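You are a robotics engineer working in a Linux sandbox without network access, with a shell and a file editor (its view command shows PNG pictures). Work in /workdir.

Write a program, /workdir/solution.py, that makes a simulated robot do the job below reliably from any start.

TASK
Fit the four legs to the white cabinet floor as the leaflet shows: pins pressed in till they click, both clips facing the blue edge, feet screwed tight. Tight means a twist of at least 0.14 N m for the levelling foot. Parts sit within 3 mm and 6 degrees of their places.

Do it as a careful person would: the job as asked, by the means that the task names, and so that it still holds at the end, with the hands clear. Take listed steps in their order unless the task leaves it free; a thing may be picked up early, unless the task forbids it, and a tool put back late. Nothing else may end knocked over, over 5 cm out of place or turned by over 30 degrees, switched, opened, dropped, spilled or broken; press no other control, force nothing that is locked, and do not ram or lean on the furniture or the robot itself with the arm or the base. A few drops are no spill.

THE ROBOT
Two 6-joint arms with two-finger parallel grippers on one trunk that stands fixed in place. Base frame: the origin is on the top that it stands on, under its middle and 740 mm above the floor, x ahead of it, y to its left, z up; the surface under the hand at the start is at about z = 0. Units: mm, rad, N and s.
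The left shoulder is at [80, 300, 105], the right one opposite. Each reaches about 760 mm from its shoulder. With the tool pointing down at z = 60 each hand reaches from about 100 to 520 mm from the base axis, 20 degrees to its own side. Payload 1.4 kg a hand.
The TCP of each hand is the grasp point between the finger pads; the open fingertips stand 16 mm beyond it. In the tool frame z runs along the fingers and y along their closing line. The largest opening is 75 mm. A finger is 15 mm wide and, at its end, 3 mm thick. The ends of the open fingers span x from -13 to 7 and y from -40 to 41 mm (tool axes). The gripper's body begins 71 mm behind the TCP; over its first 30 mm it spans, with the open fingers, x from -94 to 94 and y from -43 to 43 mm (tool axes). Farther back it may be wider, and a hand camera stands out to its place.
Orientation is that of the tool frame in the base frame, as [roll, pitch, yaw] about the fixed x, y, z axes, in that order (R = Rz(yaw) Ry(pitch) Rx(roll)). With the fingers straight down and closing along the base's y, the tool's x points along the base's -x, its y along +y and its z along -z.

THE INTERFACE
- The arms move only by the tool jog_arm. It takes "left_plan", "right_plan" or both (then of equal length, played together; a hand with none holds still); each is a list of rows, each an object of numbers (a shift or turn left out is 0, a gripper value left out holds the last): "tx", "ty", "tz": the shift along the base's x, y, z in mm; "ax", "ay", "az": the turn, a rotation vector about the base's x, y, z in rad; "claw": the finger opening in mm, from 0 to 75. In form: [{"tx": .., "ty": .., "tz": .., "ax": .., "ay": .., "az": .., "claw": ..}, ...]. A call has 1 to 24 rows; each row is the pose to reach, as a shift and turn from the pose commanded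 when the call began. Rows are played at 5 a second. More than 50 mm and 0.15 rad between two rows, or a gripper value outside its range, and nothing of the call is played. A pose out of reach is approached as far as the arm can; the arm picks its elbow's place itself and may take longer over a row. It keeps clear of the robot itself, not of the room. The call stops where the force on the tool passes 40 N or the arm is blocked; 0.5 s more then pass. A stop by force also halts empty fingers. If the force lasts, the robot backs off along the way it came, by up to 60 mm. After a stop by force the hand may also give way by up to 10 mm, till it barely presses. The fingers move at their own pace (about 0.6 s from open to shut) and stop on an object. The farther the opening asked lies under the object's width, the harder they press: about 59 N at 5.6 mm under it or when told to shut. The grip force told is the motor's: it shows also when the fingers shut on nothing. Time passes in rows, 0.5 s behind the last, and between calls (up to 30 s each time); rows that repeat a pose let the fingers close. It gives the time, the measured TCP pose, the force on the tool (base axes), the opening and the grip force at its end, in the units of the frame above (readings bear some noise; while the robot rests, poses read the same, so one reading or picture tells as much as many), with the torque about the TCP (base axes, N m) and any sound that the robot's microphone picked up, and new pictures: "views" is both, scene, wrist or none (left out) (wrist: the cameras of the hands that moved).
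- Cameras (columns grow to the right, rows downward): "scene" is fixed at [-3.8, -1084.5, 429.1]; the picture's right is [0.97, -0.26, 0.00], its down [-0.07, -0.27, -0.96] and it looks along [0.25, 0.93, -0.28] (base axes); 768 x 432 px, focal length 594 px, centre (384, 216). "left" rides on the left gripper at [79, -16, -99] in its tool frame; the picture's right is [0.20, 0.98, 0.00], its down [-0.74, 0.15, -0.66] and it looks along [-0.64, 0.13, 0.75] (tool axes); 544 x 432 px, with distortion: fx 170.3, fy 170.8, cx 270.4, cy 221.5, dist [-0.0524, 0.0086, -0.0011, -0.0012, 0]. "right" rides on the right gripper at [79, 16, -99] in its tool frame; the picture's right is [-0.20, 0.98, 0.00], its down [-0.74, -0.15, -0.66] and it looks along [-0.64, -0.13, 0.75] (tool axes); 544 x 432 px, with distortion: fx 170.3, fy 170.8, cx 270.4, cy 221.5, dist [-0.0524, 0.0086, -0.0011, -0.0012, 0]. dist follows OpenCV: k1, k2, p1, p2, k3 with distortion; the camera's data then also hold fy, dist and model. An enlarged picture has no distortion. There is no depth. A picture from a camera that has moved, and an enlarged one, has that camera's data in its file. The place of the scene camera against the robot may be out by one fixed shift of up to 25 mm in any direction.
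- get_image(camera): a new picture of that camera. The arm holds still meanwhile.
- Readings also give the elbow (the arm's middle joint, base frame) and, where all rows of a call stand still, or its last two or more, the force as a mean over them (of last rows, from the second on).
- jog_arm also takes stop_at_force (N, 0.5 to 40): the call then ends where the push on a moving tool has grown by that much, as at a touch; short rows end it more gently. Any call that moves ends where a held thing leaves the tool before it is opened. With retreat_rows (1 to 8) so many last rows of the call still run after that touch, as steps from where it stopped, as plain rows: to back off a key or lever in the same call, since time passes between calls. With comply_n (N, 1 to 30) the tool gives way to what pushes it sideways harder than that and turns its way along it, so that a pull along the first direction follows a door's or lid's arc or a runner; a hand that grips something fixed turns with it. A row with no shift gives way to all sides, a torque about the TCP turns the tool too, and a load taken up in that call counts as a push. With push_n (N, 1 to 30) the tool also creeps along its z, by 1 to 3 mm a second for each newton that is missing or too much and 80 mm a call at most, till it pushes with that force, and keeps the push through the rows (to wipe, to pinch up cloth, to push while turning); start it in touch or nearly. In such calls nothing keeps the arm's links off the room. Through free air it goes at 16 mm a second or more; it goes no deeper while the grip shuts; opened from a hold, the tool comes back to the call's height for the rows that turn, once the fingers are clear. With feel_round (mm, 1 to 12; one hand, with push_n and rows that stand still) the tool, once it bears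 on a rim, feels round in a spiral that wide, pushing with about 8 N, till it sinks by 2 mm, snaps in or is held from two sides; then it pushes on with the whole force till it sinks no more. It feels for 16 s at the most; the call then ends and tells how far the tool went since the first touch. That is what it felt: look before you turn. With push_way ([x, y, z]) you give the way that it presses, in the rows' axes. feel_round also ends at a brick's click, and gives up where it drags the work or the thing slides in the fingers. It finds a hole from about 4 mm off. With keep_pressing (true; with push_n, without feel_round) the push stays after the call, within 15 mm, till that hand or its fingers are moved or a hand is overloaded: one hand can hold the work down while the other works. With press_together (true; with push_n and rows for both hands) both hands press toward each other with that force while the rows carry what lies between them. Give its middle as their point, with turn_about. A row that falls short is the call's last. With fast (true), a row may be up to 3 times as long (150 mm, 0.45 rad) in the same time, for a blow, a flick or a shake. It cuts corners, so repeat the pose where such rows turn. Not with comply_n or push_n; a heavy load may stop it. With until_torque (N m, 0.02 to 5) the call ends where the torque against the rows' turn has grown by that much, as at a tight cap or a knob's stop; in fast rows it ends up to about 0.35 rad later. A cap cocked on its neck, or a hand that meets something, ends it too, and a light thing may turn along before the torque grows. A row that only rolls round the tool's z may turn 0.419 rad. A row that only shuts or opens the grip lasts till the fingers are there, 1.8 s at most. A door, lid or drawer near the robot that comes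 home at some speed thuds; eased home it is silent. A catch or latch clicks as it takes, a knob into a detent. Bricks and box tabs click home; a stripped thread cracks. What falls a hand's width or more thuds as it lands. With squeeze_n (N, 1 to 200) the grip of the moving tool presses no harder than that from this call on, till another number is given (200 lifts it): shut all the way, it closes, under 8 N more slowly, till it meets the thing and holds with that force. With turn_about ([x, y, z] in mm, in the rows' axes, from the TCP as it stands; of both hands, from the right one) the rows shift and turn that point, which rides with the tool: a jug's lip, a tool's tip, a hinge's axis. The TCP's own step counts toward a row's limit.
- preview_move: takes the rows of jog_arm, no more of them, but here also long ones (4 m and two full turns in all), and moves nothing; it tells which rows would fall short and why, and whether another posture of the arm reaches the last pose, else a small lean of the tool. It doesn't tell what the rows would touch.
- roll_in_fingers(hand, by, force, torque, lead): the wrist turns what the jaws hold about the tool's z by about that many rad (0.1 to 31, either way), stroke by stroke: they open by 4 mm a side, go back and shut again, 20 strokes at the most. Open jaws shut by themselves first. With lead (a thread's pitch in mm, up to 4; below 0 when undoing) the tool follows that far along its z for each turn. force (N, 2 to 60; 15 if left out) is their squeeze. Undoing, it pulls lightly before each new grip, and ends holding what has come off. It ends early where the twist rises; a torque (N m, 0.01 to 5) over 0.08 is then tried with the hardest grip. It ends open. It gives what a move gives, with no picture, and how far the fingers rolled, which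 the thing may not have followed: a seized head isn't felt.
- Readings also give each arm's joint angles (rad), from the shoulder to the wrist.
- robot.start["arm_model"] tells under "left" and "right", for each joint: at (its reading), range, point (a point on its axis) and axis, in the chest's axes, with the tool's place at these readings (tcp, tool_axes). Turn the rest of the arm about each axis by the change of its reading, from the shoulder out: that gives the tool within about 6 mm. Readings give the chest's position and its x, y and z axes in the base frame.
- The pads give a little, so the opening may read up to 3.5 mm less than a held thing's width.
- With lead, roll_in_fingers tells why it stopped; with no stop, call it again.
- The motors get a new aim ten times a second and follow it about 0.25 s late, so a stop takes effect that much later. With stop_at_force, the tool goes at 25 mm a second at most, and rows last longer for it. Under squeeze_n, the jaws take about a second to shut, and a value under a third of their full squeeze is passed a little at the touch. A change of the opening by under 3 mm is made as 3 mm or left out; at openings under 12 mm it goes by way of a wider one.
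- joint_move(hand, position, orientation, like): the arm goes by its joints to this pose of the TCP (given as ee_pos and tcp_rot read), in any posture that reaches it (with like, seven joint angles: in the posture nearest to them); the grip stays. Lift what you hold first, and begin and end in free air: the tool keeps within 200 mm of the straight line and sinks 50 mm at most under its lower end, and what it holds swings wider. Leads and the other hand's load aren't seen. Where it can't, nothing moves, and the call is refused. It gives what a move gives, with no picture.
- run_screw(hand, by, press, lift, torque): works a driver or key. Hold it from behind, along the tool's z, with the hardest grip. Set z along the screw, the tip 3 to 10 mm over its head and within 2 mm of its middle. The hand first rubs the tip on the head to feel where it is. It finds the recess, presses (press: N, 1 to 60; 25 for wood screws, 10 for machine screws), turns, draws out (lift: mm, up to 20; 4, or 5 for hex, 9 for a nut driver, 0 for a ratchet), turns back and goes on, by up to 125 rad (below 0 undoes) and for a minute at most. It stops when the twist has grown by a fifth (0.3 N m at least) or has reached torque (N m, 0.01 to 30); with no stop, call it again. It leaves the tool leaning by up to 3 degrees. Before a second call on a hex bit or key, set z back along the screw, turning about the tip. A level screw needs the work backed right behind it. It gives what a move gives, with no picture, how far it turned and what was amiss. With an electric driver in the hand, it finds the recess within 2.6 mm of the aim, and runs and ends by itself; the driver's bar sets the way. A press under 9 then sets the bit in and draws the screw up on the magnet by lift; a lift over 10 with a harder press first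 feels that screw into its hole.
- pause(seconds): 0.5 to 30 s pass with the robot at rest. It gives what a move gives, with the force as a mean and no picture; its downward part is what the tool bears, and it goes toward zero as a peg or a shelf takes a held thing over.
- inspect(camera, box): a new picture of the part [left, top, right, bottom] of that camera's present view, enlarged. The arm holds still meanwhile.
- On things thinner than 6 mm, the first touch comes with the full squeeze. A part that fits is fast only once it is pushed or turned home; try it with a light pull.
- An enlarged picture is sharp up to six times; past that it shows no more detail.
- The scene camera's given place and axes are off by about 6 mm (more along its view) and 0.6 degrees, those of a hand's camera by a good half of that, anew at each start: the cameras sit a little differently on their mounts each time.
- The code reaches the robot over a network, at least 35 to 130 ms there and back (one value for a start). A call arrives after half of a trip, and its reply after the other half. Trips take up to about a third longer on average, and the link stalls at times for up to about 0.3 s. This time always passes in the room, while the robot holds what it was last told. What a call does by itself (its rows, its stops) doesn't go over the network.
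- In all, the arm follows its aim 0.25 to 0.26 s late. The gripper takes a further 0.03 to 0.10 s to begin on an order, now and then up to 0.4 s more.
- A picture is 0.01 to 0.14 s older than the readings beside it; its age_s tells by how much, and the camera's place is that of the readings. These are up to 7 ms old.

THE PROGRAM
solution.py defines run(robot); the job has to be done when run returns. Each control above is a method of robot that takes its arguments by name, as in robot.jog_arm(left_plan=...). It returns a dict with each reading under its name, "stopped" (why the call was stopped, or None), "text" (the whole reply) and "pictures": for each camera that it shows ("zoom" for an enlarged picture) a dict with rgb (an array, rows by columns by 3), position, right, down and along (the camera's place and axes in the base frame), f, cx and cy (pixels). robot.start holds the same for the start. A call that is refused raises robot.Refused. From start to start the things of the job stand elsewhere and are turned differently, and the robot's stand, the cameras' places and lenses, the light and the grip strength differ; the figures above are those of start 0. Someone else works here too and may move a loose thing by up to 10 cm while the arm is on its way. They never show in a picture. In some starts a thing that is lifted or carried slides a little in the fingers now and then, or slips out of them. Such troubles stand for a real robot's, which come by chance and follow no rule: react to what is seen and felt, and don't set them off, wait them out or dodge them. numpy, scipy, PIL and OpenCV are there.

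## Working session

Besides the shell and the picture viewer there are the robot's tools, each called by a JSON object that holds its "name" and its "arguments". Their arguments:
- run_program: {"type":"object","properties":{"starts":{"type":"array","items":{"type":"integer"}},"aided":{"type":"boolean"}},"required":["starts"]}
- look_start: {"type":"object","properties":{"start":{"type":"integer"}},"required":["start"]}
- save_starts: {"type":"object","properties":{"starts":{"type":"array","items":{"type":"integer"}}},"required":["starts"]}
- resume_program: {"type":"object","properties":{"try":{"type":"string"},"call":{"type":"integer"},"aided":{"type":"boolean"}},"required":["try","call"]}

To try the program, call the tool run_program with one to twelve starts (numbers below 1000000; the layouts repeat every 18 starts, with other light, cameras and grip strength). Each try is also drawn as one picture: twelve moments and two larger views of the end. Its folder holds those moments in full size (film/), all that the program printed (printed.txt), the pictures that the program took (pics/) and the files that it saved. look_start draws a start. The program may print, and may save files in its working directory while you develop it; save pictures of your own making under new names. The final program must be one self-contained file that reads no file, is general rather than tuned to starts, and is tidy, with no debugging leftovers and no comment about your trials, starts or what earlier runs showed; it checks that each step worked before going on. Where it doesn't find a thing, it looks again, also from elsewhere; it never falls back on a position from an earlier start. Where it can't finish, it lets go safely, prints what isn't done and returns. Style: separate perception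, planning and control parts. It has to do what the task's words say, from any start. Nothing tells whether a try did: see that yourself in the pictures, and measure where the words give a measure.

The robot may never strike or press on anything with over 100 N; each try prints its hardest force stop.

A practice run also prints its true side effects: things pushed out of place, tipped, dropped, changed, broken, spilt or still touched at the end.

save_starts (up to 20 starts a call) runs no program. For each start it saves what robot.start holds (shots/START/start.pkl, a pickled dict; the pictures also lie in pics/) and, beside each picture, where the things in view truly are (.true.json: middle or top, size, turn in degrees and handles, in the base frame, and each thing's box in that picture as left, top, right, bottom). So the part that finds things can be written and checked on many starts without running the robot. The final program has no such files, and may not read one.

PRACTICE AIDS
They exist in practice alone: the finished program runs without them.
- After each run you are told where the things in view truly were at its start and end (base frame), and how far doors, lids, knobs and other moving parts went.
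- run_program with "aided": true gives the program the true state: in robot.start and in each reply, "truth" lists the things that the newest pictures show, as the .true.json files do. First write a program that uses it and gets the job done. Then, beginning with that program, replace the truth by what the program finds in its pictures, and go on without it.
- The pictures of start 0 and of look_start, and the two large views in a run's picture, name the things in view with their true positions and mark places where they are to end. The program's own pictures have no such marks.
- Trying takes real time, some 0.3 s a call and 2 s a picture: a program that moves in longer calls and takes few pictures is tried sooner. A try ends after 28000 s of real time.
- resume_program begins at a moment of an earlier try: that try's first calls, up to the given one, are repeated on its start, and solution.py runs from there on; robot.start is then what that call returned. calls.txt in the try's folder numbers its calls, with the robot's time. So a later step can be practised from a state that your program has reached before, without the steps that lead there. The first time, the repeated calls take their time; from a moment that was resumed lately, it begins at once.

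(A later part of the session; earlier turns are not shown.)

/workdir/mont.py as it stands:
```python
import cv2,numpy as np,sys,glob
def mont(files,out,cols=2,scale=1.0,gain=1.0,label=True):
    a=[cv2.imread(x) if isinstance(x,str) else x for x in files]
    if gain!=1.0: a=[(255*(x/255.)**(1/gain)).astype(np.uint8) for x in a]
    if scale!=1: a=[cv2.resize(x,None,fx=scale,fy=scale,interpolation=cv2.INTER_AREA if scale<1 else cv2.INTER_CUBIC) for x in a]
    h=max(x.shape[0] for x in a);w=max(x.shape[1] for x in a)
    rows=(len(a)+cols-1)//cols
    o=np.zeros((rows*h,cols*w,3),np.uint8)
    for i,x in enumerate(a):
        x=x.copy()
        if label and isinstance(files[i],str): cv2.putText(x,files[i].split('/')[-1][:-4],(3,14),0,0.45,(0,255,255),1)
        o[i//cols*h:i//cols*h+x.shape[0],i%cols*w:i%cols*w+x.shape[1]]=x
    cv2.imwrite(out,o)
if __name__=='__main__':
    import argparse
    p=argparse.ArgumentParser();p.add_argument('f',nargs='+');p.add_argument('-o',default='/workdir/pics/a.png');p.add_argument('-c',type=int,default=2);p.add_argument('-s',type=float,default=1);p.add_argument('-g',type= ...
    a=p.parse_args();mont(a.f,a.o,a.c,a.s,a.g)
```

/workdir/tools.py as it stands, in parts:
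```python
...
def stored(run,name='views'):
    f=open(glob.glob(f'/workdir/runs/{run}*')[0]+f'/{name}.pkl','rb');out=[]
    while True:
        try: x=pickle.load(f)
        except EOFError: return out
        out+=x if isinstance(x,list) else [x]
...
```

{"name": "run_program", "arguments": {"starts": [306,307,310,311,312,315,316,319,320,321,322,323], "aided": true}}

```text
start 306: the program ran to its end; ended at 1457 s after 894 calls; force stops 0; side effects: none; picture: runs/029_start306/film.png
truly, at the start (base frame, mm): cabinet floor middle [307.0, 57.0, 9.0], turned -90.0 degrees; leg tube middle [371.0, 272.0, 40.0], turned -110.0 degrees; toe kick clip middle [258.0, -152.0, 7.0], turned -82.0 degrees; leg socket middle [214.0, 330.0, 18.0], turned -75.0 degrees; leg tube middle [362.0, 368.0, 40.0], turned -80.0 degrees; toe kick clip middle [253.0, -272.0, 7.0], turned -98.0 degrees; leg socket middle [287.0, 235.0, 18.0], turned -92.0 degrees; leg tube middle [430.0, 234.0, 40.0], turned -117.0 degrees; leg socket middle [292.0, 356.0, 18.0], turned -94.0 degrees; leg tube middle [423.0, 324.0, 40.0], turned -96.0 degrees; locking pin middle [195.0, -116.0, 27.0], turned -90.0 degrees; levelling foot middle [346.0, -141.0, 19.0], turned -110.0 degrees; locking pin middle [195.0, -162.0, 27.0], turned -90.0 degrees; levelling foot middle [346.0, -265.0, 19.0], turned -90.0 degrees; locking pin middle [195.0, -208.0, 27.0], turned -90.0 degrees; levelling foot middle [422.0, -142.0, 19.0], turned -90.0 degrees
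truly, at the end (base frame, mm): cabinet floor middle [307.0, 57.0, 9.0], turned -91.0 degrees; leg socket middle [223.0, -27.0, 25.0], turned -60.0 degrees; leg tube middle [224.0, -27.0, 63.0], turned 61.0 degrees; toe kick clip middle [221.0, 143.0, 49.0], turned -89.0 degrees; leg socket middle [224.0, 143.0, 25.0], turned -102.0 degrees; leg tube middle [225.0, 143.0, 63.0], turned -162.0 degrees; toe kick clip middle [220.0, -28.0, 49.0], turned -89.0 degrees; leg socket middle [393.0, 141.0, 25.0], turned -62.0 degrees; leg tube middle [393.0, -29.0, 63.0], turned -96.0 degrees; leg socket middle [393.0, -29.0, 25.0], turned -134.0 degrees; leg tube middle [393.0, 140.0, 63.0], turned 112.0 degrees; levelling foot middle [393.0, 140.0, 98.0], turned -112.0 degrees; levelling foot middle [224.0, -27.0, 98.0], turned -55.0 degrees; levelling foot middle [225.0, 143.0, 98.0], turned -115.0 degrees; levelling foot middle [393.0, -29.0, 98.0], turned -21.0 degrees; red pipe middle [205.0, -363.0, 41.0], turned -90.0 degrees
All four legs are fitted.

start 307: the program ran to its end; ended at 1125 s after 685 calls; force stops 0; side effects: none; picture: runs/029_start307/film.png
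truly, at the start (base frame, mm): cabinet floor middle [262.0, 300.0, 9.0], turned -90.0 degrees; leg socket middle [55.0, 469.0, 18.0], turned -101.0 degrees; leg tube middle [303.0, 545.0, 40.0], turned -83.0 degrees; toe kick clip middle [212.0, 120.0, 7.0], turned -99.0 degrees; leg socket middle [135.0, 561.0, 18.0], turned -78.0 degrees; leg tube middle [321.0, 601.0, 40.0], turned -92.0 degrees; toe kick clip middle [217.0, 34.0, 7.0], turned -102.0 degrees; leg tube middle [315.0, 491.0, 40.0], turned -89.0 degrees; leg tube middle [445.0, 613.0, 40.0], turned -97.0 degrees; locking pin middle [145.0, 134.0, 27.0], turned -90.0 degrees; levelling foot middle [303.0, 120.0, 19.0], turned -92.0 degrees; locking pin middle [145.0, 88.0, 27.0], turned -90.0 degrees; levelling foot middle [301.0, -2.0, 19.0], turned -62.0 degrees; locking pin middle [145.0, 42.0, 27.0], turned -90.0 degrees; levelling foot middle [373.0, 118.0, 19.0], turned -87.0 degrees; locking pin middle [145.0, -4.0, 27.0], turned -90.0 degrees
truly, at the end (base frame, mm): cabinet floor middle [262.0, 299.0, 9.0], turned -90.0 degrees; leg socket middle [177.0, 215.0, 25.0], turned 146.0 degrees; leg tube middle [177.0, 215.0, 63.0], turned 162.0 degrees; toe kick clip middle [174.0, 384.0, 49.0], turned -87.0 degrees; leg socket middle [178.0, 384.0, 25.0], turned -111.0 degrees; leg tube middle [179.0, 383.0, 63.0], turned -174.0 degrees; toe kick clip middle [172.0, 214.0, 49.0], turned -89.0 degrees; leg socket middle [347.0, 214.0, 25.0], turned 174.0 degrees; leg tube middle [347.0, 383.0, 63.0], turned -95.0 degrees; leg socket middle [348.0, 384.0, 25.0], turned 82.0 degrees; leg tube middle [347.0, 213.0, 63.0], turned 179.0 degrees; levelling foot middle [347.0, 383.0, 98.0],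 turned 120.0 degrees; levelling foot middle [177.0, 215.0, 98.0], turned -71.0 degrees; levelling foot middle [179.0, 383.0, 98.0], turned -96.0 degrees; knurled nut middle [232.0, -185.0, 12.0], turned -90.0 degrees; knurled nut middle [160.0, -185.0, 12.0], turned -90.0 degrees
All four legs are fitted.

start 310: the program ran to its end; ended at 1105 s after 685 calls; force stops 0; side effects: none; picture: runs/029_start310/film.png
truly, at the start (base frame, mm): cabinet floor middle [296.0, 358.0, 9.0], turned -88.0 degrees; leg socket middle [101.0, 461.0, 18.0], turned -66.0 degrees; leg tube middle [368.0, 578.0, 40.0], turned -103.0 degrees; toe kick clip middle [272.0, 177.0, 7.0], turned -96.0 degrees; leg socket middle [132.0, 628.0, 18.0], turned -61.0 degrees; leg tube middle [367.0, 671.0, 40.0], turned -98.0 degrees; toe kick clip middle [270.0, 85.0, 7.0], turned -90.0 degrees; leg socket middle [238.0, 560.0, 18.0], turned -70.0 degrees; leg tube middle [447.0, 550.0, 40.0], turned -74.0 degrees; leg socket middle [256.0, 645.0, 18.0], turned -121.0 degrees; leg tube middle [440.0, 617.0, 40.0], turned -96.0 degrees; locking pin middle [195.0, 184.0, 27.0], turned -90.0 degrees; levelling foot middle [356.0, 169.0, 19.0], turned -101.0 degrees; locking pin middle [195.0, 138.0, 27.0], turned -90.0 degrees; levelling foot middle [342.0, 63.0, 19.0], turned -96.0 degrees; locking pin middle [195.0, 92.0, 27.0], turned -90.0 degrees
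truly, at the end (base frame, mm): cabinet floor middle [295.0, 358.0, 9.0], turned -88.0 degrees; leg socket middle [213.0, 271.0, 25.0], turned -158.0 degrees; leg tube middle [213.0, 270.0, 63.0], turned 79.0 degrees; toe kick clip middle [207.0, 270.0, 49.0], turned -89.0 degrees; leg socket middle [209.0, 440.0, 25.0], turned -32.0 degrees; leg tube middle [209.0, 439.0, 63.0], turned -124.0 degrees; toe kick clip middle [204.0, 440.0, 49.0], turned -87.0 degrees; leg socket middle [383.0, 275.0, 25.0], turned -130.0 degrees; leg tube middle [382.0, 274.0, 63.0], turned -101.0 degrees; leg socket middle [379.0, 445.0, 25.0], turned -69.0 degrees; leg tube middle [380.0, 445.0, 63.0], turned -167.0 degrees; levelling foot middle [209.0, 439.0, 98.0], turned -40.0 degrees; levelling foot middle [213.0, 270.0, 98.0], turned -86.0 degrees; levelling foot middle [380.0, 445.0, 98.0], turned -83.0 degrees; levelling foot middle [382.0, 274.0, 98.0], turned -88.0 degrees; knurled nut middle [210.0, -135.0, 12.0], turned -90.0 degrees
All four legs are fitted.

start 311: the program ran to its end; ended at 1512 s after 886 calls; force stops 0; side effects: none; picture: runs/029_start311/film.png
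truly, at the start (base frame, mm): cabinet floor middle [273.0, 64.0, 9.0], turned -87.0 degrees; leg socket middle [181.0, 268.0, 18.0], turned -93.0 degrees; leg tube middle [383.0, 278.0, 40.0], turned -82.0 degrees; toe kick clip middle [272.0, -148.0, 7.0], turned -84.0 degrees; leg socket middle [208.0, 358.0, 18.0], turned -61.0 degrees; leg tube middle [379.0, 338.0, 40.0], turned -98.0 degrees; toe kick clip middle [318.0, -274.0, 7.0], turned -107.0 degrees; leg socket middle [301.0, 266.0, 18.0], turned -104.0 degrees; leg tube middle [444.0, 282.0, 40.0], turned -101.0 degrees; leg socket middle [298.0, 348.0, 18.0], turned -97.0 degrees; leg tube middle [435.0, 371.0, 40.0], turned -78.0 degrees; locking pin middle [195.0, -116.0, 27.0], turned -90.0 degrees; levelling foot middle [359.0, -126.0, 19.0], turned -89.0 degrees; locking pin middle [195.0, -162.0, 27.0], turned -90.0 degrees; levelling foot middle [348.0, -198.0, 19.0], turned -92.0 degrees; locking pin middle [195.0, -208.0, 27.0], turned -90.0 degrees
truly, at the end (base frame, mm): cabinet floor middle [273.0, 65.0, 9.0], turned -86.0 degrees; leg socket middle [184.0, 144.0, 25.0], turned -175.0 degrees; leg tube middle [196.0, -25.0, 63.0], turned -65.0 degrees; toe kick clip middle [178.0, 144.0, 49.0], turned -83.0 degrees; leg socket middle [195.0, -25.0, 25.0], turned -94.0 degrees; leg tube middle [183.0, 144.0, 63.0], turned 134.0 degrees; toe kick clip middle [192.0, -25.0, 49.0], turned -86.0 degrees; leg socket middle [365.0, -15.0, 25.0], turned 149.0 degrees; leg tube middle [365.0, -15.0, 63.0], turned 59.0 degrees; leg socket middle [353.0, 155.0, 25.0], turned -37.0 degrees; leg tube middle [353.0, 155.0, 63.0], turned -164.0 degrees; levelling foot middle [353.0, 155.0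, 98.0], turned -66.0 degrees; levelling foot middle [196.0, -25.0, 98.0], turned -178.0 degrees; levelling foot middle [365.0, -15.0, 98.0], turned 110.0 degrees; levelling foot middle [183.0, 144.0, 98.0], turned -48.0 degrees; red pipe middle [205.0, -363.0, 41.0], turned -90.0 degrees
All four legs are fitted.

start 312: the program ran to its end; ended at 1197 s after 744 calls; force stops 0; side effects: none; picture: runs/029_start312/film.png
truly, at the start (base frame, mm): cabinet floor middle [316.0, 366.0, 9.0], turned -86.0 degrees; leg socket middle [96.0, 473.0, 18.0], turned -51.0 degrees; leg tube middle [351.0, 552.0, 40.0], turned -86.0 degrees; toe kick clip middle [263.0, 139.0, 7.0], turned -93.0 degrees; leg socket middle [114.0, 611.0, 18.0], turned -72.0 degrees; leg tube middle [358.0, 615.0, 40.0], turned -90.0 degrees; toe kick clip middle [254.0, 62.0, 7.0], turned -89.0 degrees; leg socket middle [221.0, 580.0, 18.0], turned -77.0 degrees; leg tube middle [433.0, 584.0, 40.0], turned -111.0 degrees; leg socket middle [275.0, 666.0, 18.0], turned -90.0 degrees; leg tube middle [416.0, 673.0, 40.0], turned -82.0 degrees; locking pin middle [195.0, 184.0, 27.0], turned -90.0 degrees; levelling foot middle [356.0, 146.0, 19.0], turned -90.0 degrees; locking pin middle [195.0, 138.0, 27.0], turned -90.0 degrees; levelling foot middle [338.0, 56.0, 19.0], turned -98.0 degrees; locking pin middle [195.0, 92.0, 27.0], turned -90.0 degrees
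truly, at the end (base frame, mm): cabinet floor middle [316.0, 365.0, 9.0], turned -86.0 degrees; leg socket middle [238.0, 274.0, 25.0], turned -49.0 degrees; leg tube middle [237.0, 274.0, 63.0], turned 159.0 degrees; toe kick clip middle [222.0, 443.0, 49.0], turned -85.0 degrees; leg socket middle [226.0, 444.0, 25.0], turned -115.0 degrees; leg tube middle [226.0, 444.0, 63.0], turned 142.0 degrees; toe kick clip middle [232.0, 273.0, 49.0], turned -86.0 degrees; leg socket middle [408.0, 286.0, 25.0], turned -134.0 degrees; leg tube middle [408.0, 286.0, 63.0], turned -172.0 degrees; leg socket middle [395.0, 456.0, 25.0], turned -57.0 degrees; leg tube middle [395.0, 456.0, 63.0], turned 109.0 degrees; levelling foot middle [226.0, 444.0, 98.0], turned -50.0 degrees; levelling foot middle [237.0, 274.0, 98.0], turned -72.0 degrees; levelling foot middle [395.0, 456.0, 98.0], turned 172.0 degrees; levelling foot middle [408.0, 286.0, 98.0], turned -89.0 degrees; knurled nut middle [210.0, -135.0, 12.0], turned -90.0 degrees
All four legs are fitted.

start 315: the program ran to its end; ended at 1199 s after 759 calls; force stops 0; side effects: none; picture: runs/029_start315/film.png
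truly, at the start (base frame, mm): cabinet floor middle [316.0, 162.0, 9.0], turned -98.0 degrees; leg socket middle [150.0, 371.0, 18.0], turned -83.0 degrees; leg tube middle [372.0, 372.0, 40.0], turned -100.0 degrees; toe kick clip middle [265.0, -35.0, 7.0], turned -93.0 degrees; leg socket middle [156.0, 459.0, 18.0], turned -74.0 degrees; leg tube middle [366.0, 463.0, 40.0], turned -83.0 degrees; toe kick clip middle [260.0, -143.0, 7.0], turned -103.0 degrees; leg socket middle [290.0, 367.0, 18.0], turned -82.0 degrees; leg tube middle [452.0, 368.0, 40.0], turned -125.0 degrees; leg socket middle [247.0, 438.0, 18.0], turned -88.0 degrees; leg tube middle [445.0, 468.0, 40.0], turned -74.0 degrees; locking pin middle [195.0, -16.0, 27.0], turned -90.0 degrees; levelling foot middle [343.0, -44.0, 19.0], turned -97.0 degrees; locking pin middle [195.0, -62.0, 27.0], turned -90.0 degrees; levelling foot middle [346.0, -124.0, 19.0], turned -75.0 degrees; locking pin middle [195.0, -108.0, 27.0], turned -90.0 degrees
truly, at the end (base frame, mm): cabinet floor middle [316.0, 162.0, 9.0], turned -98.0 degrees; leg socket middle [221.0, 90.0, 25.0], turned -124.0 degrees; leg tube middle [221.0, 90.0, 63.0], turned 172.0 degrees; toe kick clip middle [216.0, 90.0, 49.0], turned -95.0 degrees; leg socket middle [245.0, 257.0, 25.0], turned -49.0 degrees; leg tube middle [246.0, 257.0, 63.0], turned -108.0 degrees; toe kick clip middle [241.0, 257.0, 49.0], turned -95.0 degrees; leg socket middle [413.0, 233.0, 25.0], turned -39.0 degrees; leg tube middle [413.0, 233.0, 63.0], turned 21.0 degrees; leg socket middle [390.0, 65.0, 25.0], turned 165.0 degrees; leg tube middle [391.0, 65.0, 63.0], turned -140.0 degrees; levelling foot middle [246.0, 257.0, 98.0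], turned 46.0 degrees; levelling foot middle [391.0, 65.0, 98.0], turned -50.0 degrees; levelling foot middle [413.0, 233.0, 98.0], turned -91.0 degrees; knurled nut middle [210.0, -335.0, 12.0], turned -90.0 degrees; knurled nut middle [282.0, -335.0, 12.0], turned -90.0 degrees
All four legs are fitted.

start 316: the program ran to its end; ended at 1143 s after 708 calls; force stops 0; side effects: none; picture: runs/029_start316/film.png
truly, at the start (base frame, mm): cabinet floor middle [300.0, 365.0, 9.0], turned -86.0 degrees; leg socket middle [100.0, 457.0, 18.0], turned -73.0 degrees; leg tube middle [370.0, 541.0, 40.0], turned -92.0 degrees; toe kick clip middle [264.0, 143.0, 7.0], turned -88.0 degrees; leg socket middle [118.0, 608.0, 18.0], turned -86.0 degrees; leg tube middle [385.0, 632.0, 40.0], turned -101.0 degrees; toe kick clip middle [259.0, 52.0, 7.0], turned -93.0 degrees; leg socket middle [205.0, 565.0, 18.0], turned -105.0 degrees; leg tube middle [429.0, 556.0, 40.0], turned -71.0 degrees; leg socket middle [283.0, 557.0, 18.0], turned -81.0 degrees; leg tube middle [445.0, 639.0, 40.0], turned -89.0 degrees; locking pin middle [195.0, 184.0, 27.0], turned -90.0 degrees; levelling foot middle [342.0, 160.0, 19.0], turned -101.0 degrees; locking pin middle [195.0, 138.0, 27.0], turned -90.0 degrees; levelling foot middle [351.0, 65.0, 19.0], turned -102.0 degrees; levelling foot middle [420.0, 157.0, 19.0], turned -118.0 degrees
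truly, at the end (base frame, mm): cabinet floor middle [300.0, 366.0, 9.0], turned -86.0 degrees; leg socket middle [223.0, 274.0, 25.0], turned -161.0 degrees; leg tube middle [224.0, 274.0, 63.0], turned -172.0 degrees; toe kick clip middle [205.0, 442.0, 49.0], turned -84.0 degrees; leg socket middle [210.0, 443.0, 25.0], turned -123.0 degrees; leg tube middle [210.0, 443.0, 63.0], turned -7.0 degrees; toe kick clip middle [220.0, 273.0, 49.0], turned -84.0 degrees; leg socket middle [392.0, 287.0, 25.0], turned -180.0 degrees; leg tube middle [392.0, 286.0, 63.0], turned 29.0 degrees; leg socket middle [379.0, 456.0, 25.0], turned -142.0 degrees; leg tube middle [379.0, 456.0, 63.0], turned -117.0 degrees; levelling foot middle [210.0, 443.0, 98.0], turned -44.0 degrees; levelling foot middle [224.0, 274.0, 98.0], turned -109.0 degrees; levelling foot middle [392.0, 286.0, 98.0], turned -69.0 degrees; levelling foot middle [379.0, 456.0, 98.0], turned 162.0 degrees; knurled nut middle [282.0, -135.0, 12.0], turned -90.0 degrees
All four legs are fitted.

start 319: the program ran to its end; ended at 1278 s after 784 calls; force stops 0; side effects: none; picture: runs/029_start319/film.png
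truly, at the start (base frame, mm): cabinet floor middle [288.0, 58.0, 9.0], turned -94.0 degrees; leg socket middle [216.0, 262.0, 18.0], turned -91.0 degrees; leg tube middle [354.0, 266.0, 40.0], turned -88.0 degrees; toe kick clip middle [277.0, -143.0, 7.0], turned -72.0 degrees; leg socket middle [206.0, 353.0, 18.0], turned -81.0 degrees; leg tube middle [367.0, 330.0, 40.0], turned -92.0 degrees; toe kick clip middle [257.0, -241.0, 7.0], turned -96.0 degrees; leg socket middle [289.0, 250.0, 18.0], turned -94.0 degrees; leg tube middle [443.0, 240.0, 40.0], turned -107.0 degrees; leg socket middle [282.0, 356.0, 18.0], turned -83.0 degrees; leg tube middle [440.0, 301.0, 40.0], turned -60.0 degrees; locking pin middle [195.0, -116.0, 27.0], turned -90.0 degrees; levelling foot middle [359.0, -155.0, 19.0], turned -92.0 degrees; locking pin middle [195.0, -162.0, 27.0], turned -90.0 degrees; levelling foot middle [344.0, -244.0, 19.0], turned -74.0 degrees; locking pin middle [195.0, -208.0, 27.0], turned -90.0 degrees
truly, at the end (base frame, mm): cabinet floor middle [288.0, 58.0, 9.0], turned -94.0 degrees; leg socket middle [211.0, 150.0, 25.0], turned -131.0 degrees; leg tube middle [199.0, -20.0, 63.0], turned -59.0 degrees; toe kick clip middle [207.0, 150.0, 49.0], turned -92.0 degrees; leg socket middle [198.0, -20.0, 25.0], turned -125.0 degrees; leg tube middle [211.0, 150.0, 63.0], turned 180.0 degrees; toe kick clip middle [194.0, -20.0, 49.0], turned -93.0 degrees; leg socket middle [367.0, -33.0, 25.0], turned -133.0 degrees; leg tube middle [380.0, 136.0, 63.0], turned 160.0 degrees; leg socket middle [380.0, 136.0, 25.0], turned -11.0 degrees; leg tube middle [367.0, -33.0, 63.0], turned -179.0 degrees; levelling foot middle [380.0, 136.0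, 98.0], turned -70.0 degrees; levelling foot middle [199.0, -20.0, 98.0], turned -134.0 degrees; levelling foot middle [367.0, -33.0, 98.0], turned -142.0 degrees; levelling foot middle [211.0, 150.0, 98.0], turned -26.0 degrees; red pipe middle [205.0, -363.0, 41.0], turned -90.0 degrees
All four legs are fitted.

start 320: the program ran to its end; ended at 1134 s after 676 calls; force stops 0; side effects: none; picture: runs/029_start320/film.png
truly, at the start (base frame, mm): cabinet floor middle [287.0, 259.0, 9.0], turned -96.0 degrees; leg socket middle [171.0, 465.0, 18.0], turned -102.0 degrees; leg tube middle [358.0, 462.0, 40.0], turned -66.0 degrees; toe kick clip middle [279.0, 41.0, 7.0], turned -84.0 degrees; leg socket middle [86.0, 463.0, 18.0], turned -74.0 degrees; leg tube middle [380.0, 561.0, 40.0], turned -86.0 degrees; toe kick clip middle [257.0, -53.0, 7.0], turned -96.0 degrees; leg socket middle [269.0, 469.0, 18.0], turned -102.0 degrees; leg tube middle [433.0, 453.0, 40.0], turned -106.0 degrees; leg socket middle [232.0, 564.0, 18.0], turned -71.0 degrees; leg tube middle [521.0, 524.0, 40.0], turned -123.0 degrees; locking pin middle [195.0, 84.0, 27.0], turned -90.0 degrees; levelling foot middle [357.0, 47.0, 19.0], turned -78.0 degrees; locking pin middle [195.0, 38.0, 27.0], turned -90.0 degrees; levelling foot middle [341.0, -59.0, 19.0], turned -90.0 degrees; locking pin middle [195.0, -8.0, 27.0], turned -90.0 degrees
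truly, at the end (base frame, mm): cabinet floor middle [287.0, 259.0, 9.0], turned -96.0 degrees; leg socket middle [213.0, 352.0, 25.0], turned -146.0 degrees; leg tube middle [193.0, 183.0, 63.0], turned -154.0 degrees; toe kick clip middle [209.0, 352.0, 49.0], turned -96.0 degrees; leg socket middle [194.0, 183.0, 25.0], turned 158.0 degrees; leg tube middle [213.0, 351.0, 63.0], turned -94.0 degrees; toe kick clip middle [189.0, 183.0, 49.0], turned -93.0 degrees; leg socket middle [363.0, 165.0, 25.0], turned 171.0 degrees; leg tube middle [381.0, 333.0, 63.0], turned -98.0 degrees; leg socket middle [381.0, 334.0, 25.0], turned -15.0 degrees; leg tube middle [363.0, 165.0, 63.0], turned -166.0 degrees; levelling foot middle [363.0, 165.0, 98.0], turned 171.0 degrees; levelling foot middle [193.0, 183.0, 98.0], turned -168.0 degrees; levelling foot middle [381.0, 333.0, 98.0], turned -60.0 degrees; levelling foot middle [213.0, 351.0, 98.0], turned -92.0 degrees; knurled nut middle [210.0, -235.0, 12.0], turned -90.0 degrees
All four legs are fitted.

start 321: the program ran to its end; ended at 1120 s after 708 calls; force stops 1, the hardest at 40 N; side effects: none; picture: runs/029_start321/film.png
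truly, at the start (base frame, mm): cabinet floor middle [310.0, 263.0, 9.0], turned -98.0 degrees; leg socket middle [222.0, 475.0, 18.0], turned -95.0 degrees; leg tube middle [371.0, 461.0, 40.0], turned -82.0 degrees; toe kick clip middle [276.0, 72.0, 7.0], turned -86.0 degrees; leg socket middle [104.0, 451.0, 18.0], turned -56.0 degrees; leg tube middle [390.0, 535.0, 40.0], turned -88.0 degrees; toe kick clip middle [264.0, -48.0, 7.0], turned -103.0 degrees; leg socket middle [310.0, 462.0, 18.0], turned -87.0 degrees; leg tube middle [442.0, 491.0, 40.0], turned -84.0 degrees; leg socket middle [288.0, 557.0, 18.0], turned -112.0 degrees; leg tube middle [481.0, 572.0, 40.0], turned -62.0 degrees; locking pin middle [195.0, 84.0, 27.0], turned -90.0 degrees; levelling foot middle [349.0, 48.0, 19.0], turned -78.0 degrees; locking pin middle [195.0, 38.0, 27.0], turned -90.0 degrees; levelling foot middle [347.0, -66.0, 19.0], turned -87.0 degrees; locking pin middle [195.0, -8.0, 27.0], turned -90.0 degrees
truly, at the end (base frame, mm): cabinet floor middle [310.0, 264.0, 9.0], turned -98.0 degrees; leg socket middle [238.0, 359.0, 25.0], turned -126.0 degrees; leg tube middle [214.0, 190.0, 63.0], turned -114.0 degrees; toe kick clip middle [232.0, 359.0, 49.0], turned -99.0 degrees; leg socket middle [215.0, 191.0, 25.0], turned -167.0 degrees; leg tube middle [237.0, 358.0, 63.0], turned -12.0 degrees; toe kick clip middle [209.0, 191.0, 49.0], turned -100.0 degrees; leg tube middle [405.0, 336.0, 63.0], turned -111.0 degrees; leg socket middle [406.0, 336.0, 25.0], turned -105.0 degrees; levelling foot middle [237.0, 358.0, 98.0], turned -33.0 degrees; levelling foot middle [214.0, 190.0, 98.0], turned -66.0 degrees; levelling foot middle [405.0, 336.0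, 98.0], turned -78.0 degrees; knurled nut middle [210.0, -235.0, 12.0], turned -90.0 degrees; knurled nut middle [282.0, -235.0, 12.0], turned -90.0 degrees; knurled nut middle [354.0, -235.0, 12.0], turned -90.0 degrees; red pipe middle [205.0, -163.0, 41.0], turned -90.0 degrees
All four legs are fitted.

start 322: the program ran to its end; ended at 1278 s after 809 calls; force stops 1, the hardest at 40 N; side effects: none; picture: runs/029_start322/film.png
truly, at the start (base frame, mm): cabinet floor middle [305.0, 68.0, 9.0], turned -84.0 degrees; leg socket middle [199.0, 274.0, 18.0], turned -91.0 degrees; leg tube middle [361.0, 292.0, 40.0], turned -92.0 degrees; toe kick clip middle [256.0, -144.0, 7.0], turned -87.0 degrees; leg socket middle [199.0, 365.0, 18.0], turned -97.0 degrees; leg tube middle [501.0, 221.0, 40.0], turned -88.0 degrees; toe kick clip middle [276.0, -248.0, 7.0], turned -83.0 degrees; leg socket middle [287.0, 266.0, 18.0], turned -94.0 degrees; leg tube middle [443.0, 280.0, 40.0], turned -91.0 degrees; leg socket middle [295.0, 342.0, 18.0], turned -108.0 degrees; leg tube middle [528.0, 327.0, 40.0], turned -99.0 degrees; locking pin middle [195.0, -116.0, 27.0], turned -90.0 degrees; levelling foot middle [346.0, -155.0, 19.0], turned -89.0 degrees; locking pin middle [195.0, -162.0, 27.0], turned -90.0 degrees; levelling foot middle [348.0, -273.0, 19.0], turned -96.0 degrees; locking pin middle [195.0, -208.0, 27.0], turned -90.0 degrees
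truly, at the end (base frame, mm): cabinet floor middle [306.0, 68.0, 9.0], turned -84.0 degrees; leg socket middle [213.0, 143.0, 25.0], turned -135.0 degrees; leg tube middle [213.0, 144.0, 63.0], turned -150.0 degrees; toe kick clip middle [208.0, 142.0, 49.0], turned -81.0 degrees; leg socket middle [232.0, -26.0, 25.0], turned -73.0 degrees; leg tube middle [233.0, -25.0, 63.0], turned 177.0 degrees; toe kick clip middle [228.0, -26.0, 49.0], turned -83.0 degrees; leg socket middle [401.0, -7.0, 25.0], turned 86.0 degrees; leg tube middle [381.0, 161.0, 63.0], turned -149.0 degrees; leg socket middle [382.0, 162.0, 25.0], turned -24.0 degrees; leg tube middle [401.0, -6.0, 63.0], turned 139.0 degrees; levelling foot middle [233.0, -25.0, 98.0], turned -58.0 degrees; levelling foot middle [213.0, 144.0, 98.0], turned -42.0 degrees; levelling foot middle [381.0, 161.0, 98.0], turned -119.0 degrees; levelling foot middle [401.0, -6.0, 98.0], turned -88.0 degrees; red pipe middle [205.0, -363.0, 41.0], turned -90.0 degrees
All four legs are fitted.

start 323: the program ran to its end; ended at 1203 s after 701 calls; force stops 0; side effects: none; picture: runs/029_start323/film.png
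truly, at the start (base frame, mm): cabinet floor middle [283.0, 308.0, 9.0], turned -92.0 degrees; leg socket middle [45.0, 454.0, 18.0], turned -90.0 degrees; leg tube middle [308.0, 528.0, 40.0], turned -68.0 degrees; toe kick clip middle [222.0, 129.0, 7.0], turned -87.0 degrees; leg tube middle [312.0, 601.0, 40.0], turned -104.0 degrees; toe kick clip middle [225.0, 44.0, 7.0], turned -63.0 degrees; leg tube middle [385.0, 515.0, 40.0], turned -98.0 degrees; leg tube middle [397.0, 598.0, 40.0], turned -95.0 degrees; locking pin middle [145.0, 134.0, 27.0], turned -90.0 degrees; levelling foot middle [312.0, 99.0, 19.0], turned -103.0 degrees; locking pin middle [145.0, 88.0, 27.0], turned -90.0 degrees; levelling foot middle [312.0, -14.0, 19.0], turned -103.0 degrees; locking pin middle [145.0, 42.0, 27.0], turned -90.0 degrees; levelling foot middle [440.0, 100.0, 19.0], turned -78.0 degrees; locking pin middle [145.0, -4.0, 27.0], turned -90.0 degrees; levelling foot middle [468.0, 26.0, 19.0], turned -87.0 degrees
truly, at the end (base frame, mm): cabinet floor middle [283.0, 308.0, 9.0], turned -92.0 degrees; leg socket middle [195.0, 226.0, 25.0], turned 134.0 degrees; leg tube middle [194.0, 226.0, 63.0], turned 99.0 degrees; toe kick clip middle [199.0, 395.0, 49.0], turned -92.0 degrees; leg socket middle [203.0, 396.0, 25.0], turned -158.0 degrees; leg tube middle [204.0, 396.0, 63.0], turned 142.0 degrees; toe kick clip middle [189.0, 226.0, 49.0], turned -90.0 degrees; leg socket middle [365.0, 219.0, 25.0], turned 176.0 degrees; levelling foot middle [204.0, 396.0, 98.0], turned -42.0 degrees; levelling foot middle [194.0, 226.0, 98.0], turned -174.0 degrees; levelling foot middle [372.0, 388.0, 98.0], turned -170.0 degrees; knurled nut middle [232.0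, -185.0, 12.0], turned -90.0 degrees; knurled nut middle [160.0, -185.0, 12.0], turned -90.0 degrees; knurled nut middle [304.0, -185.0, 12.0], turned -90.0 degrees; knurled nut middle [376.0, -185.0, 12.0], turned -90.0 degrees; blue pipe middle [205.0, -113.0, 41.0], turned -90.0 degrees
All four legs are fitted.
```

```bash
cd /workdir; for r in runs/029_*; do echo "== $r $(tail -1 $r/out.txt | cut -c1-70)"; grep -n "SETBACK\|STOPPED\|press_home\|HEARD [^s]\|set_down\|refind" $r/out.txt | sed 's/  */ /g' | cut -c1-130; done
```

```text
== runs/029_start306 END 894 1456.8 4613.677025556564 cpu 117.028943208 MB 197
936: STOPPED stopped in row 19 (right hand): the arm was blocked; the commanded pose is now the measured one
941: SETBACK the right hand met something (it fell short)
1012: STOPPED stopped in row 3 (left hand): the arm was blocked; the commanded pose is now the measured one
1048: SETBACK a foot is gone from its place
== runs/029_start307 END 685 1124.8 3376.92453956604 cpu 82.747101236 MB 189
== runs/029_start310 END 685 1105.0 3388.902529001236 cpu 96.560727825 MB 183
592: SETBACK a clip is gone from its place
== runs/029_start311 END 886 1511.6 4518.289062023163 cpu 114.091985237 MB 213
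954: SETBACK the right hand met something (it fell short)
1006: SETBACK the right hand met something (it fell short)
1024: SETBACK the left hand met something (it fell short)
1045: STOPPED stopped in row 10 (left hand): the arm was blocked; the commanded pose is now the measured one
1056: STOPPED stopped in row 11 (left hand): the arm was blocked; the commanded pose is now the measured one
== runs/029_start312 END 744 1197.0 3630.973156452179 cpu 89.498281276 MB 172
280: SETBACK a socket is gone from its place
== runs/029_start315 END 759 1199.1 3463.255179643631 cpu 103.850175271 MB 199
933: SETBACK a foot is gone from its place
== runs/029_start316 END 708 1143.0 3514.540684223175 cpu 96.172487827 MB 190
== runs/029_start319 END 784 1278.3 3681.740919828415 cpu 115.646347667 MB 197
866: SETBACK the right hand met something (it fell short)
883: SETBACK the right hand met something (it fell short)
900: SETBACK the right hand met something (it fell short)
925: SETBACK the right hand met something (it fell short)
== runs/029_start320 END 676 1133.7 3302.5774912834167 cpu 85.669546278 MB 186
== runs/029_start321 END 708 1120.0 3553.847246646881 cpu 79.848253223 MB 188
748: STOPPED stopped in row 3 (left hand): the force on the tool passed its limit at 40 N (the readings are from after the stop); 
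== runs/029_start322 END 809 1277.6 3739.8031482696533 cpu 99.211504017 MB 197
908: STOPPED stopped in row 6 (right hand): the arm was blocked; the commanded pose is now the measured one
910: STOPPED stopped in row 13 (right hand): the arm was blocked; the commanded pose is now the measured one
919: STOPPED stopped in row 3 (right hand): the arm was blocked; the commanded pose is now the measured one
929: STOPPED stopped in row 4 (right hand): the arm was blocked; the commanded pose is now the measured one
946: STOPPED stopped in row 6 (right hand): the arm was blocked; the commanded pose is now the measured one
1144: STOPPED stopped in row 3 (right hand): the force on the tool passed its limit at 40 N (the readings are from after the stop)
== runs/029_start323 END 701 1202.5 3579.5041041374207 cpu 86.884646648 MB 185
```

```bash
cd /workdir && f(){ sed -n "$2p" runs/029_start$1/out.txt | sed 's/  */ /g' | grep -v TRUTH | cut -c1-175; echo; }; f 306 922,950; f 311 940,958; f 319 855,868; f 322 898,932
```

```text
 ~5 [388.3 -20.7 108.3]y100 miss [-1.6 -1.7 -9. -1.4 1. 0.4] push 33 F [ 0.3 0.2 29.3] Tz 0.03 gap 49.0 
 ~18 [386.8 -17.4 107.6]y-18 miss [-0. -2. 0.3 -1.7 0.2 2.2] push 33 F [ 0.4 -1.7 32.7] Tz 0.14 gap 49.0 
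 ~5 [389.2 -16.1 118. ]y-18 miss [ 2.4 1.3 10.3 0.2 -1.1 -0.2] push 0.0 F [-0.7 -1.2 1.5] Tz -0.02 gap 49.0 
 fingers 68 -> 68.0 0.0N 
 ~6 [389.9 -18.2 117.2]y100 miss [ 0. 0.8 -0. -0.1 -0.2 0.2] push 0.0 F [-3.3 -2.4 -1.8] Tz -0.02 gap 68.0 
 fingers 0 -> 48.2 58.9N 
 ~5 [388.2 -20.6 107.2]y100 miss [ -1.7 -1.6 -10.1 -1.4 1.3 0.2] push 33 F [-0.4 0.9 29.3] Tz 0.04 gap 48.2 
 ~18 [388. -18.1 106.8]y-18 miss [ 1.2 -2.7 0.7 -1.4 -0.2 1.5] push 33 F [ 4.7 1.4 34.4] Tz 0.23 gap 48.2 
 ~5 [390.9 -15.8 117.4]y-18 miss [ 2.9 2.3 10.5 0.5 -1.5 0.1] push 0.0 F [4.7 3.2 6.9] Tz 0.04 gap 47.9 
 fingers 68 -> 68.0 0.0N 
 ~6 [390.4 -17. 116.4]y100 miss [ 0.6 2. -0.8 0.4 -0. 0.2] push 0.0 F [1.3 1.3 1.1] Tz -0.01 gap 68.0 
 ~1 [391. -19.2 118.7]y100 miss [ 1.1 -0.2 1.4 -0.1 -0.2 -0.3] push 0.0 F [-0.9 -0.7 -0.6] Tz -0.02 gap 68.0 
 fingers 0 -> 49.0 59.1N 
 ~5 [387.1 -20.8 108.2]y100 miss [-2.7 -1.7 -9. -1.3 0.6 0.3] push 33 F [ 2.1 0.3 29.2] Tz 0.01 gap 49.0 
 STOPPED stopped in row 19 (right hand): the arm was blocked; the commanded pose is now the measured one
 ~18 [388.9 -16.6 118.8]y-17 miss [ 2.1 -1.2 11.6 -0.6 -2. 2.6] push 33 F [-0.5 -1. 0.5] Tz 0.02 gap 49.0 stopped in row 19 (right hand): the arm was blocked; the commanded po
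 fingers 68 -> 68.0 0.1N 
 ~6 [386.3 -19.6 106.5]y100 miss [ -3.5 -0.6 -10.7 -0.9 -2. -0.2] push 0.0 F [ 0.2 -0.8 -0.2] Tz -0.01 gap 68.0 
 ~2 [386.5 -19.5 105.9]y100 miss [ -3.4 -0.5 -11.3 -1.1 -1.9 0. ] push 0.0 F [ 0.4 -0.3 -0.6] Tz -0.05 gap 68.0 
 SETBACK the right hand met something (it fell short)
 recover the right hand met something (it fell short) foot [c610 t981 r2938]
 v141 wide [386.5 -19.5 105.9]y100
 screw 2 [c611 t981 r2939]
 ~5 [388.7 -28.6 151.5]y80 miss [ 0.7 -0.7 1.5 0.4 0.2 0.2] push 0.0 F [3.8 2.5 2.7] Tz 0.07 gap 68.0 
 see_on_leg foot 2 [c612 t984 r2942]
 v142 foot sup 0.72 n 160 at [391.4 -17.4 79.7] d [ 1.3 -0.6 1. 0.1 0.1 0. ] 0.1s foot:[393, 141] z[79, 118] t0 y-112
 -> [391.4 -17.4 79.7]y1
 ~1 [390.3 -29. 148.5]y80 miss [ 0.9 -0.4 -1.5 -0.1 0.1 -0.2] push 0.0 F [-1.5 -0.1 -0.2] Tz -0.01 gap 68.0 

 fingers 68 -> 68.1 0.0N 
 ~7 [355.1 -12.1 118.5]y110 miss [-0.7 0.5 1.3 0.2 0.1 -0. ] push 0.0 F [-1.4 -2.3 -0.8] Tz -0.03 gap 68.1 
 fingers 0 -> 48.1 57.6N 
 ~5 [353. -14.5 108.6]y110 miss [-2.9 -1.9 -8.6 -1.4 1.4 0.1] push 33 F [-0.8 -0.3 28.3] Tz 0.02 gap 48.1 
 ~21 [349.8 -9.6 107.9]y-28 miss [-2.8 -1. 0.4 -1. 0.6 1.6] push 33 F [-1.1 -2.1 31.3] Tz 0.12 gap 47.7 
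 ~5 [352.7 -8.6 118.7]y-28 miss [ 3.1 1.1 10.8 0.4 -1.6 -0.1] push 0.0 F [3.6 3.8 5.5] Tz 0.0 gap 47.7 
 fingers 68 -> 68.1 0.0N 
 ~7 [354.7 -11.2 118.3]y110 miss [-1.2 1.4 1.1 0.3 0.1 0. ] push 0.0 F [-1.1 -1.1 -0.6] Tz 0.02 gap 68.1 
 fingers 0 -> 48.8 58.0N 
 ~5 [352.7 -14. 108.2]y110 miss [-3.2 -1.4 -9. -1.3 1.4 0.2] push 33 F [-0.9 -0.6 28.7] Tz -0.03 gap 48.8 
 ~21 [353.2 -10. 119. ]y96 miss [ 0.6 -1.4 11.9 0. -2. 125.9] push 33 F [-1.5 -0.6 0.1] Tz -0.01 gap 48.8 stopped in row 3 (right hand): the torque grew by the amount asked; t
 fingers 68 -> 68.1 0.1N 
 ~1 [355. -14. 108.1]y110 miss [-0.9 -1.4 -9.2 -1.7 0.8 0.4] push 0.0 F [-2.8 -2.1 -1.7] Tz -0.04 gap 68.1 
 ~2 [353.9 -15.1 106.4]y110 miss [ -2. -2.5 -10.8 -1.9 1. 0.1] push 0.0 F [ 1. 1.7 -0.1] Tz 0.01 gap 68.1 
 SETBACK the right hand met something (it fell short)
 recover the right hand met something (it fell short) foot [c596 t998 r2616]
 v162 wide [353.9 -15.1 106.4]y110
 screw 2 [c597 t998 r2617]

 ~5 [360.9 -33. 110.3]y130 miss [-2.8 0.3 -9.3 -0.6 1.3 0.2] push 33 F [ 0.4 0.8 28.8] Tz 0.0 gap 48.4 
 ~25 [359.4 -30.9 107.9]y-40 miss [-1.4 -0.5 -1. -0.8 0.6 0.3] push 33 F [-3.5 -3.9 29. ] Tz 0.14 gap 48.4 
 ~5 [361.6 -30.2 119. ]y-40 miss [ 2.5 1. 11.1 0.5 -1.7 -0. ] push 0.0 F [2.2 0.6 3.7] Tz 0.07 gap 48.4 
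 fingers 68 -> 67.6 0.0N 
 ~8 [364.2 -33.2 119.4]y130 miss [ 0.5 0.1 1.2 0.2 0.1 -0.4] push 0.0 F [-0.8 -1.6 0. ] Tz 0.03 gap 67.6 
 fingers 0 -> 49.0 50.7N 
 ~5 [360.8 -33.2 108.2]y130 miss [ -2.9 0.1 -10. -0.8 1.1 0.1] push 33 F [-1.4 -2.3 24.9] Tz 0.0 gap 49.0 
 ~25 [361.7 -33.4 118.3]y60 miss [ 0.9 -3. 11.5 -0.1 -1.6 100.2] push 33 F [-0.6 0.9 0.9] Tz 0.0 gap 49.0 stopped in row 11 (right hand): the torque grew by the amount asked; 
 fingers 68 -> 68.0 0.0N 
 ~4 [362.1 -36.8 105.9]y130 miss [ -1.7 -3.5 -11.7 -2. -0.4 -0.2] push 0.0 F [-0.2 0.9 1.8] Tz -0.03 gap 68.0 
 ~2 [360.9 -35.5 104.9]y130 miss [ -2.8 -2.2 -12.7 -2.1 -0.4 0.1] push 0.0 F [-0.3 -0.3 0.1] Tz -0.02 gap 68.0 
 SETBACK the right hand met something (it fell short)
 recover the right hand met something (it fell short) foot [c546 t890 r2257]
 v138 wide [360.9 -35.5 104.9]y130

 ~4 [411.3 -8. 120. ]y0 miss [ 2.5 2.1 5.8 0.9 -1.4 -0.1] push 0.0 F [5.9 4.8 5. ] Tz 0.0 gap 49.0 
 fingers 68 -> 67.8 0.0N 
 ~4 [414.3 -11. 118.2]y80 miss [-0.3 -0.7 -1.1 -0.2 0. 0. ] push 0.0 F [-1. -1.1 -1.5] Tz 0.03 gap 67.8 
 fingers 0 -> 48.6 52.9N 
 ~4 [411.8 -13.3 114.9]y80 miss [-2.7 -3.1 -4.4 -1.2 0.8 0. ] push 24 F [-1.9 -1.9 21.6] Tz 0.06 gap 48.6 
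 ~6 [408.8 -10.3 113.2]y1 miss [-3.5 -2.7 -1. -0.8 1. 0.6] push 24 F [-0.7 -1.2 24.3] Tz 0.01 gap 48.6 
 ~4 [411.4 -9. 117.7]y1 miss [ 2.4 1.1 4.4 0.9 -1.2 -0. ] push 0.0 F [0.9 1.4 1.1] Tz 0.04 gap 48.6 
 fingers 68 -> 67.8 0.2N 
 ~4 [414.4 -11.4 116.8]y80 miss [-0.2 -1.1 -1.8 -0.1 -0.1 -0.1] push 0.0 F [-1.5 -1.6 -0.2] Tz -0.01 gap 67.8 
 fingers 0 -> 48.6 52.8N 
 STOPPED stopped in row 6 (right hand): the arm was blocked; the commanded pose is now the measured one
 ~5 [414.2 -9.1 117.4]y80 miss [-0.4 1.2 -1.3 -0. 0.1 0.1] push 33 F [-0.4 -0.3 -0.2] Tz 0.0 gap 48.6 stopped in row 6 (right hand): the arm was blocked; the commanded pose is
 STOPPED stopped in row 13 (right hand): the arm was blocked; the commanded pose is now the measured one
 ~12 [413.9 -9.3 117.7]y1 miss [ 1.6 -1.8 0.9 1. 0.2 1.3] push 33 F [ 0.3 -0.4 0.3] Tz -0.01 gap 48.6 stopped in row 13 (right hand): the arm was blocked; the commanded pose i
 fingers 68 -> 67.5 0.1N 
 ~4 [410.2 -12.4 112.7]y80 miss [-4.4 -2.2 -5.3 -1.1 -0.4 -0.3] push 0.0 F [-1.8 -0.4 -0.2] Tz 0.02 gap 67.5 
 ~1 [410.2 -12.4 112.8]y80 miss [-4.4 -2.2 -5.2 -1.1 -0.4 -0.3] push 0.0 F [-2. -1.5 -0.9] Tz -0.02 gap 67.5 
 ~1 [413.1 -10.8 114.6]y80 miss [-1.5 -0.5 -3.4 -1. -0.3 0.1] push 0.0 F [1.2 0.5 2.2] Tz -0.05 gap 67.5 
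 ~1 [414. -10.8 116.1]y80 miss [-0.6 -0.6 -1.9 -0.3 -0.1 -0.1] push 0.0 F [ 1. 0.2 -0.3] Tz -0.04 gap 67.5 
 fingers 0 -> 48.3 53.0N 
 ~5 [411.5 -15.2 106.9]y80 miss [ -3.1 -4.9 -11.1 -2.1 1.4 -0.2] push 33 F [ 3.4 2.7 33.6] Tz 0.1 gap 48.3 
 STOPPED stopped in row 3 (right hand): the arm was blocked; the commanded pose is now the measured one
 ~12 [413.4 -9.2 116.4]y64 miss [ 1. -1.7 10.1 0.2 -1.7 63.5] push 33 F [-0.4 -1.4 -0.1] Tz 0.0 gap 48.3 stopped in row 3 (right hand): the arm was blocked; the commanded pose
 fingers 68 -> 67.2 0.1N 
 ~1 [410.2 -15.1 106.3]y80 miss [ -4.4 -4.8 -11.5 -2.2 1.2 0.2] push 0.0 F [6.4 5.6 2.1] Tz -0.04 gap 67.2 
 ~2 [411.8 -14.1 109.1]y80 miss [-2.8 -3.8 -8.8 -1.8 0.7 -0.1] push 0.0 F [2.1 0.9 0.4] Tz 0.0 gap 67.2 
 ~2 [412.1 -13.5 111.1]y80 miss [-2.5 -3.2 -6.8 -1.5 0.4 -0.1] push 0.0 F [ 0. 0. -0.7] Tz 0.01 gap 67.2 
 ~1 [413.8 -12.4 115.5]y80 miss [-0.8 -2.1 -2.4 -0.7 0.4 -0. ] push 0.0 F [-0.2 -0.7 0.1] Tz 0.04 gap 67.2 
 ~1 [414.7 -8.4 119.5]y80 miss [ 0.1 1.9 1.7 0.3 -0.3 0.1] push 0.0 F [-0.8 -0.7 -0.5] Tz -0.01 gap 67.2 
 fingers 0 -> 49.0 53.4N 
 ~5 [410.9 -13. 110.2]y80 miss [-3.7 -2.7 -7.7 -1.6 0.8 0.1] push 33 F [ 0.2 1. 33. ] Tz 0.05 gap 49.0 
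 STOPPED stopped in row 4 (right hand): the arm was blocked; the commanded pose is now the measured one
 ~12 [413.8 -7.7 119.9]y62 miss [ 1.5 -0.2 10.4 -0.3 -1.8 61.5] push 33 F [-1.5 -0.7 -0.5] Tz -0.02 gap 49.0 stopped in row 4 (right hand): the arm was blocked; the commanded 
 fingers 68 -> 67.8 0.1N 
 ~1 [408.9 -12.6 107.9]y80 miss [-5.7 -2.4 -9.8 -2.2 1.5 0.3] push 0.0 F [-2.8 -0.6 -1.3] Tz -0.02 gap 67.8 
```

```bash
cd /workdir && cat > t21.py <<'E'
from tools import *
def show(run,a,b):
    for j in stored(run,'jogs'):
        if a<=j['c']<=b:
            r=j['rows'][-1];print(j['c'],len(j['rows']),np.array([r['tx'],r['ty'],r['tz']]).round(1),'claw' in j['rows'][0] and j['rows'][0]['claw'],j['opt'],'->',j['pos'],'F',j['F'],'Tz',j['T'][2],j['gap'],j['t'],(j['stop'] or '')[:230])
show('029_start319',537,547);print();show('029_start311',590,596)
E
python t21.py
```

```text
537 13 [12.8 16.  -2.3] False {'until_torque': 0.19} -> [359.3, -15.9, 111.4] F [-3.5, -3.9, 29.0] Tz 0.14 48.4 874.0 
538 6 [23.9 22.2 82.1] False {} -> [361.5, -15.2, 123.1] F [2.2, 0.6, 3.7] Tz 0.07 48.4 875.8 
539 1 [0. 0. 0.] 67.8 {} -> [361.3, -15.3, 117.4] F [-0.1, -0.5, -0.1] Tz 0.02 67.6 876.7 
540 9 [ 5.  -3.4 10.4] False {'fast': True} -> [363.8, -18.8, 123.0] F [-0.8, -1.6, 0.0] Tz 0.03 67.6 879.1 
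541 1 [0. 0. 0.] 0.0 {} -> [364.3, -18.6, 122.9] F [1.0, 0.8, 0.7] Tz -0.02 49.0 880.5 
542 6 [-22.  -21.6 -81.7] False {} -> [360.3, -18.6, 111.3] F [-1.4, -2.3, 24.9] Tz 0.0 49.0 882.4 
543 13 [-20.1 -13.6 -10.6] False {'until_torque': 0.19} -> [361.5, -18.2, 124.0] F [-0.6, 0.9, 0.9] Tz 0.0 49.0 886.4 stopped in row 11 (right hand): the torque grew by the amount asked; the commanded pose is now the measured one
544 1 [0. 0. 0.] 67.8 {} -> [361.5, -18.4, 123.7] F [-0.8, 0.5, 1.6] Tz 0.03 68.0 887.3 
545 5 [ 2.  -0.6 -3.4] False {'fast': True} -> [361.5, -22.1, 109.3] F [-0.2, 0.9, 1.8] Tz -0.03 68.0 888.9 
546 3 [ 0.  0. -0.] False {} -> [360.3, -20.7, 108.3] F [-0.3, -0.3, 0.1] Tz -0.02 68.0 890.0 

590 8 [ 9.6 -1.1  8.8] False {'fast': True} -> [365.0, -10.9, 118.9] F [-1.1, -1.1, -0.6] Tz 0.02 68.1 990.1 
591 1 [0. 0. 0.] 0.0 {} -> [365.1, -10.7, 118.9] F [-0.6, 0.5, 1.2] Tz -0.06 48.8 991.6 
592 6 [-27.7 -38.9 -86.4] False {} -> [362.8, -13.7, 108.6] F [-0.9, -0.6, 28.7] Tz -0.03 48.8 993.4 
593 22 [-15.7  17.   -8.7] False {'until_torque': 0.19} -> [363.9, -9.9, 119.9] F [-1.5, -0.6, 0.1] Tz -0.01 48.8 994.9 stopped in row 3 (right hand): the torque grew by the amount asked; the commanded pose is now the measured one
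594 1 [0. 0. 0.] 67.8 {} -> [362.7, -11.4, 117.2] F [-0.7, 0.1, 1.1] Tz 0.02 68.1 995.9 
595 2 [ 3.7 -1.1 -0.3] False {'fast': True} -> [365.1, -13.7, 108.5] F [-2.8, -2.1, -1.7] Tz -0.04 68.1 996.9 
596 3 [-0.2 -0.   2. ] False {} -> [364.0, -14.8, 106.8] F [1.0, 1.7, -0.1] Tz 0.01 68.1 998.1 
```

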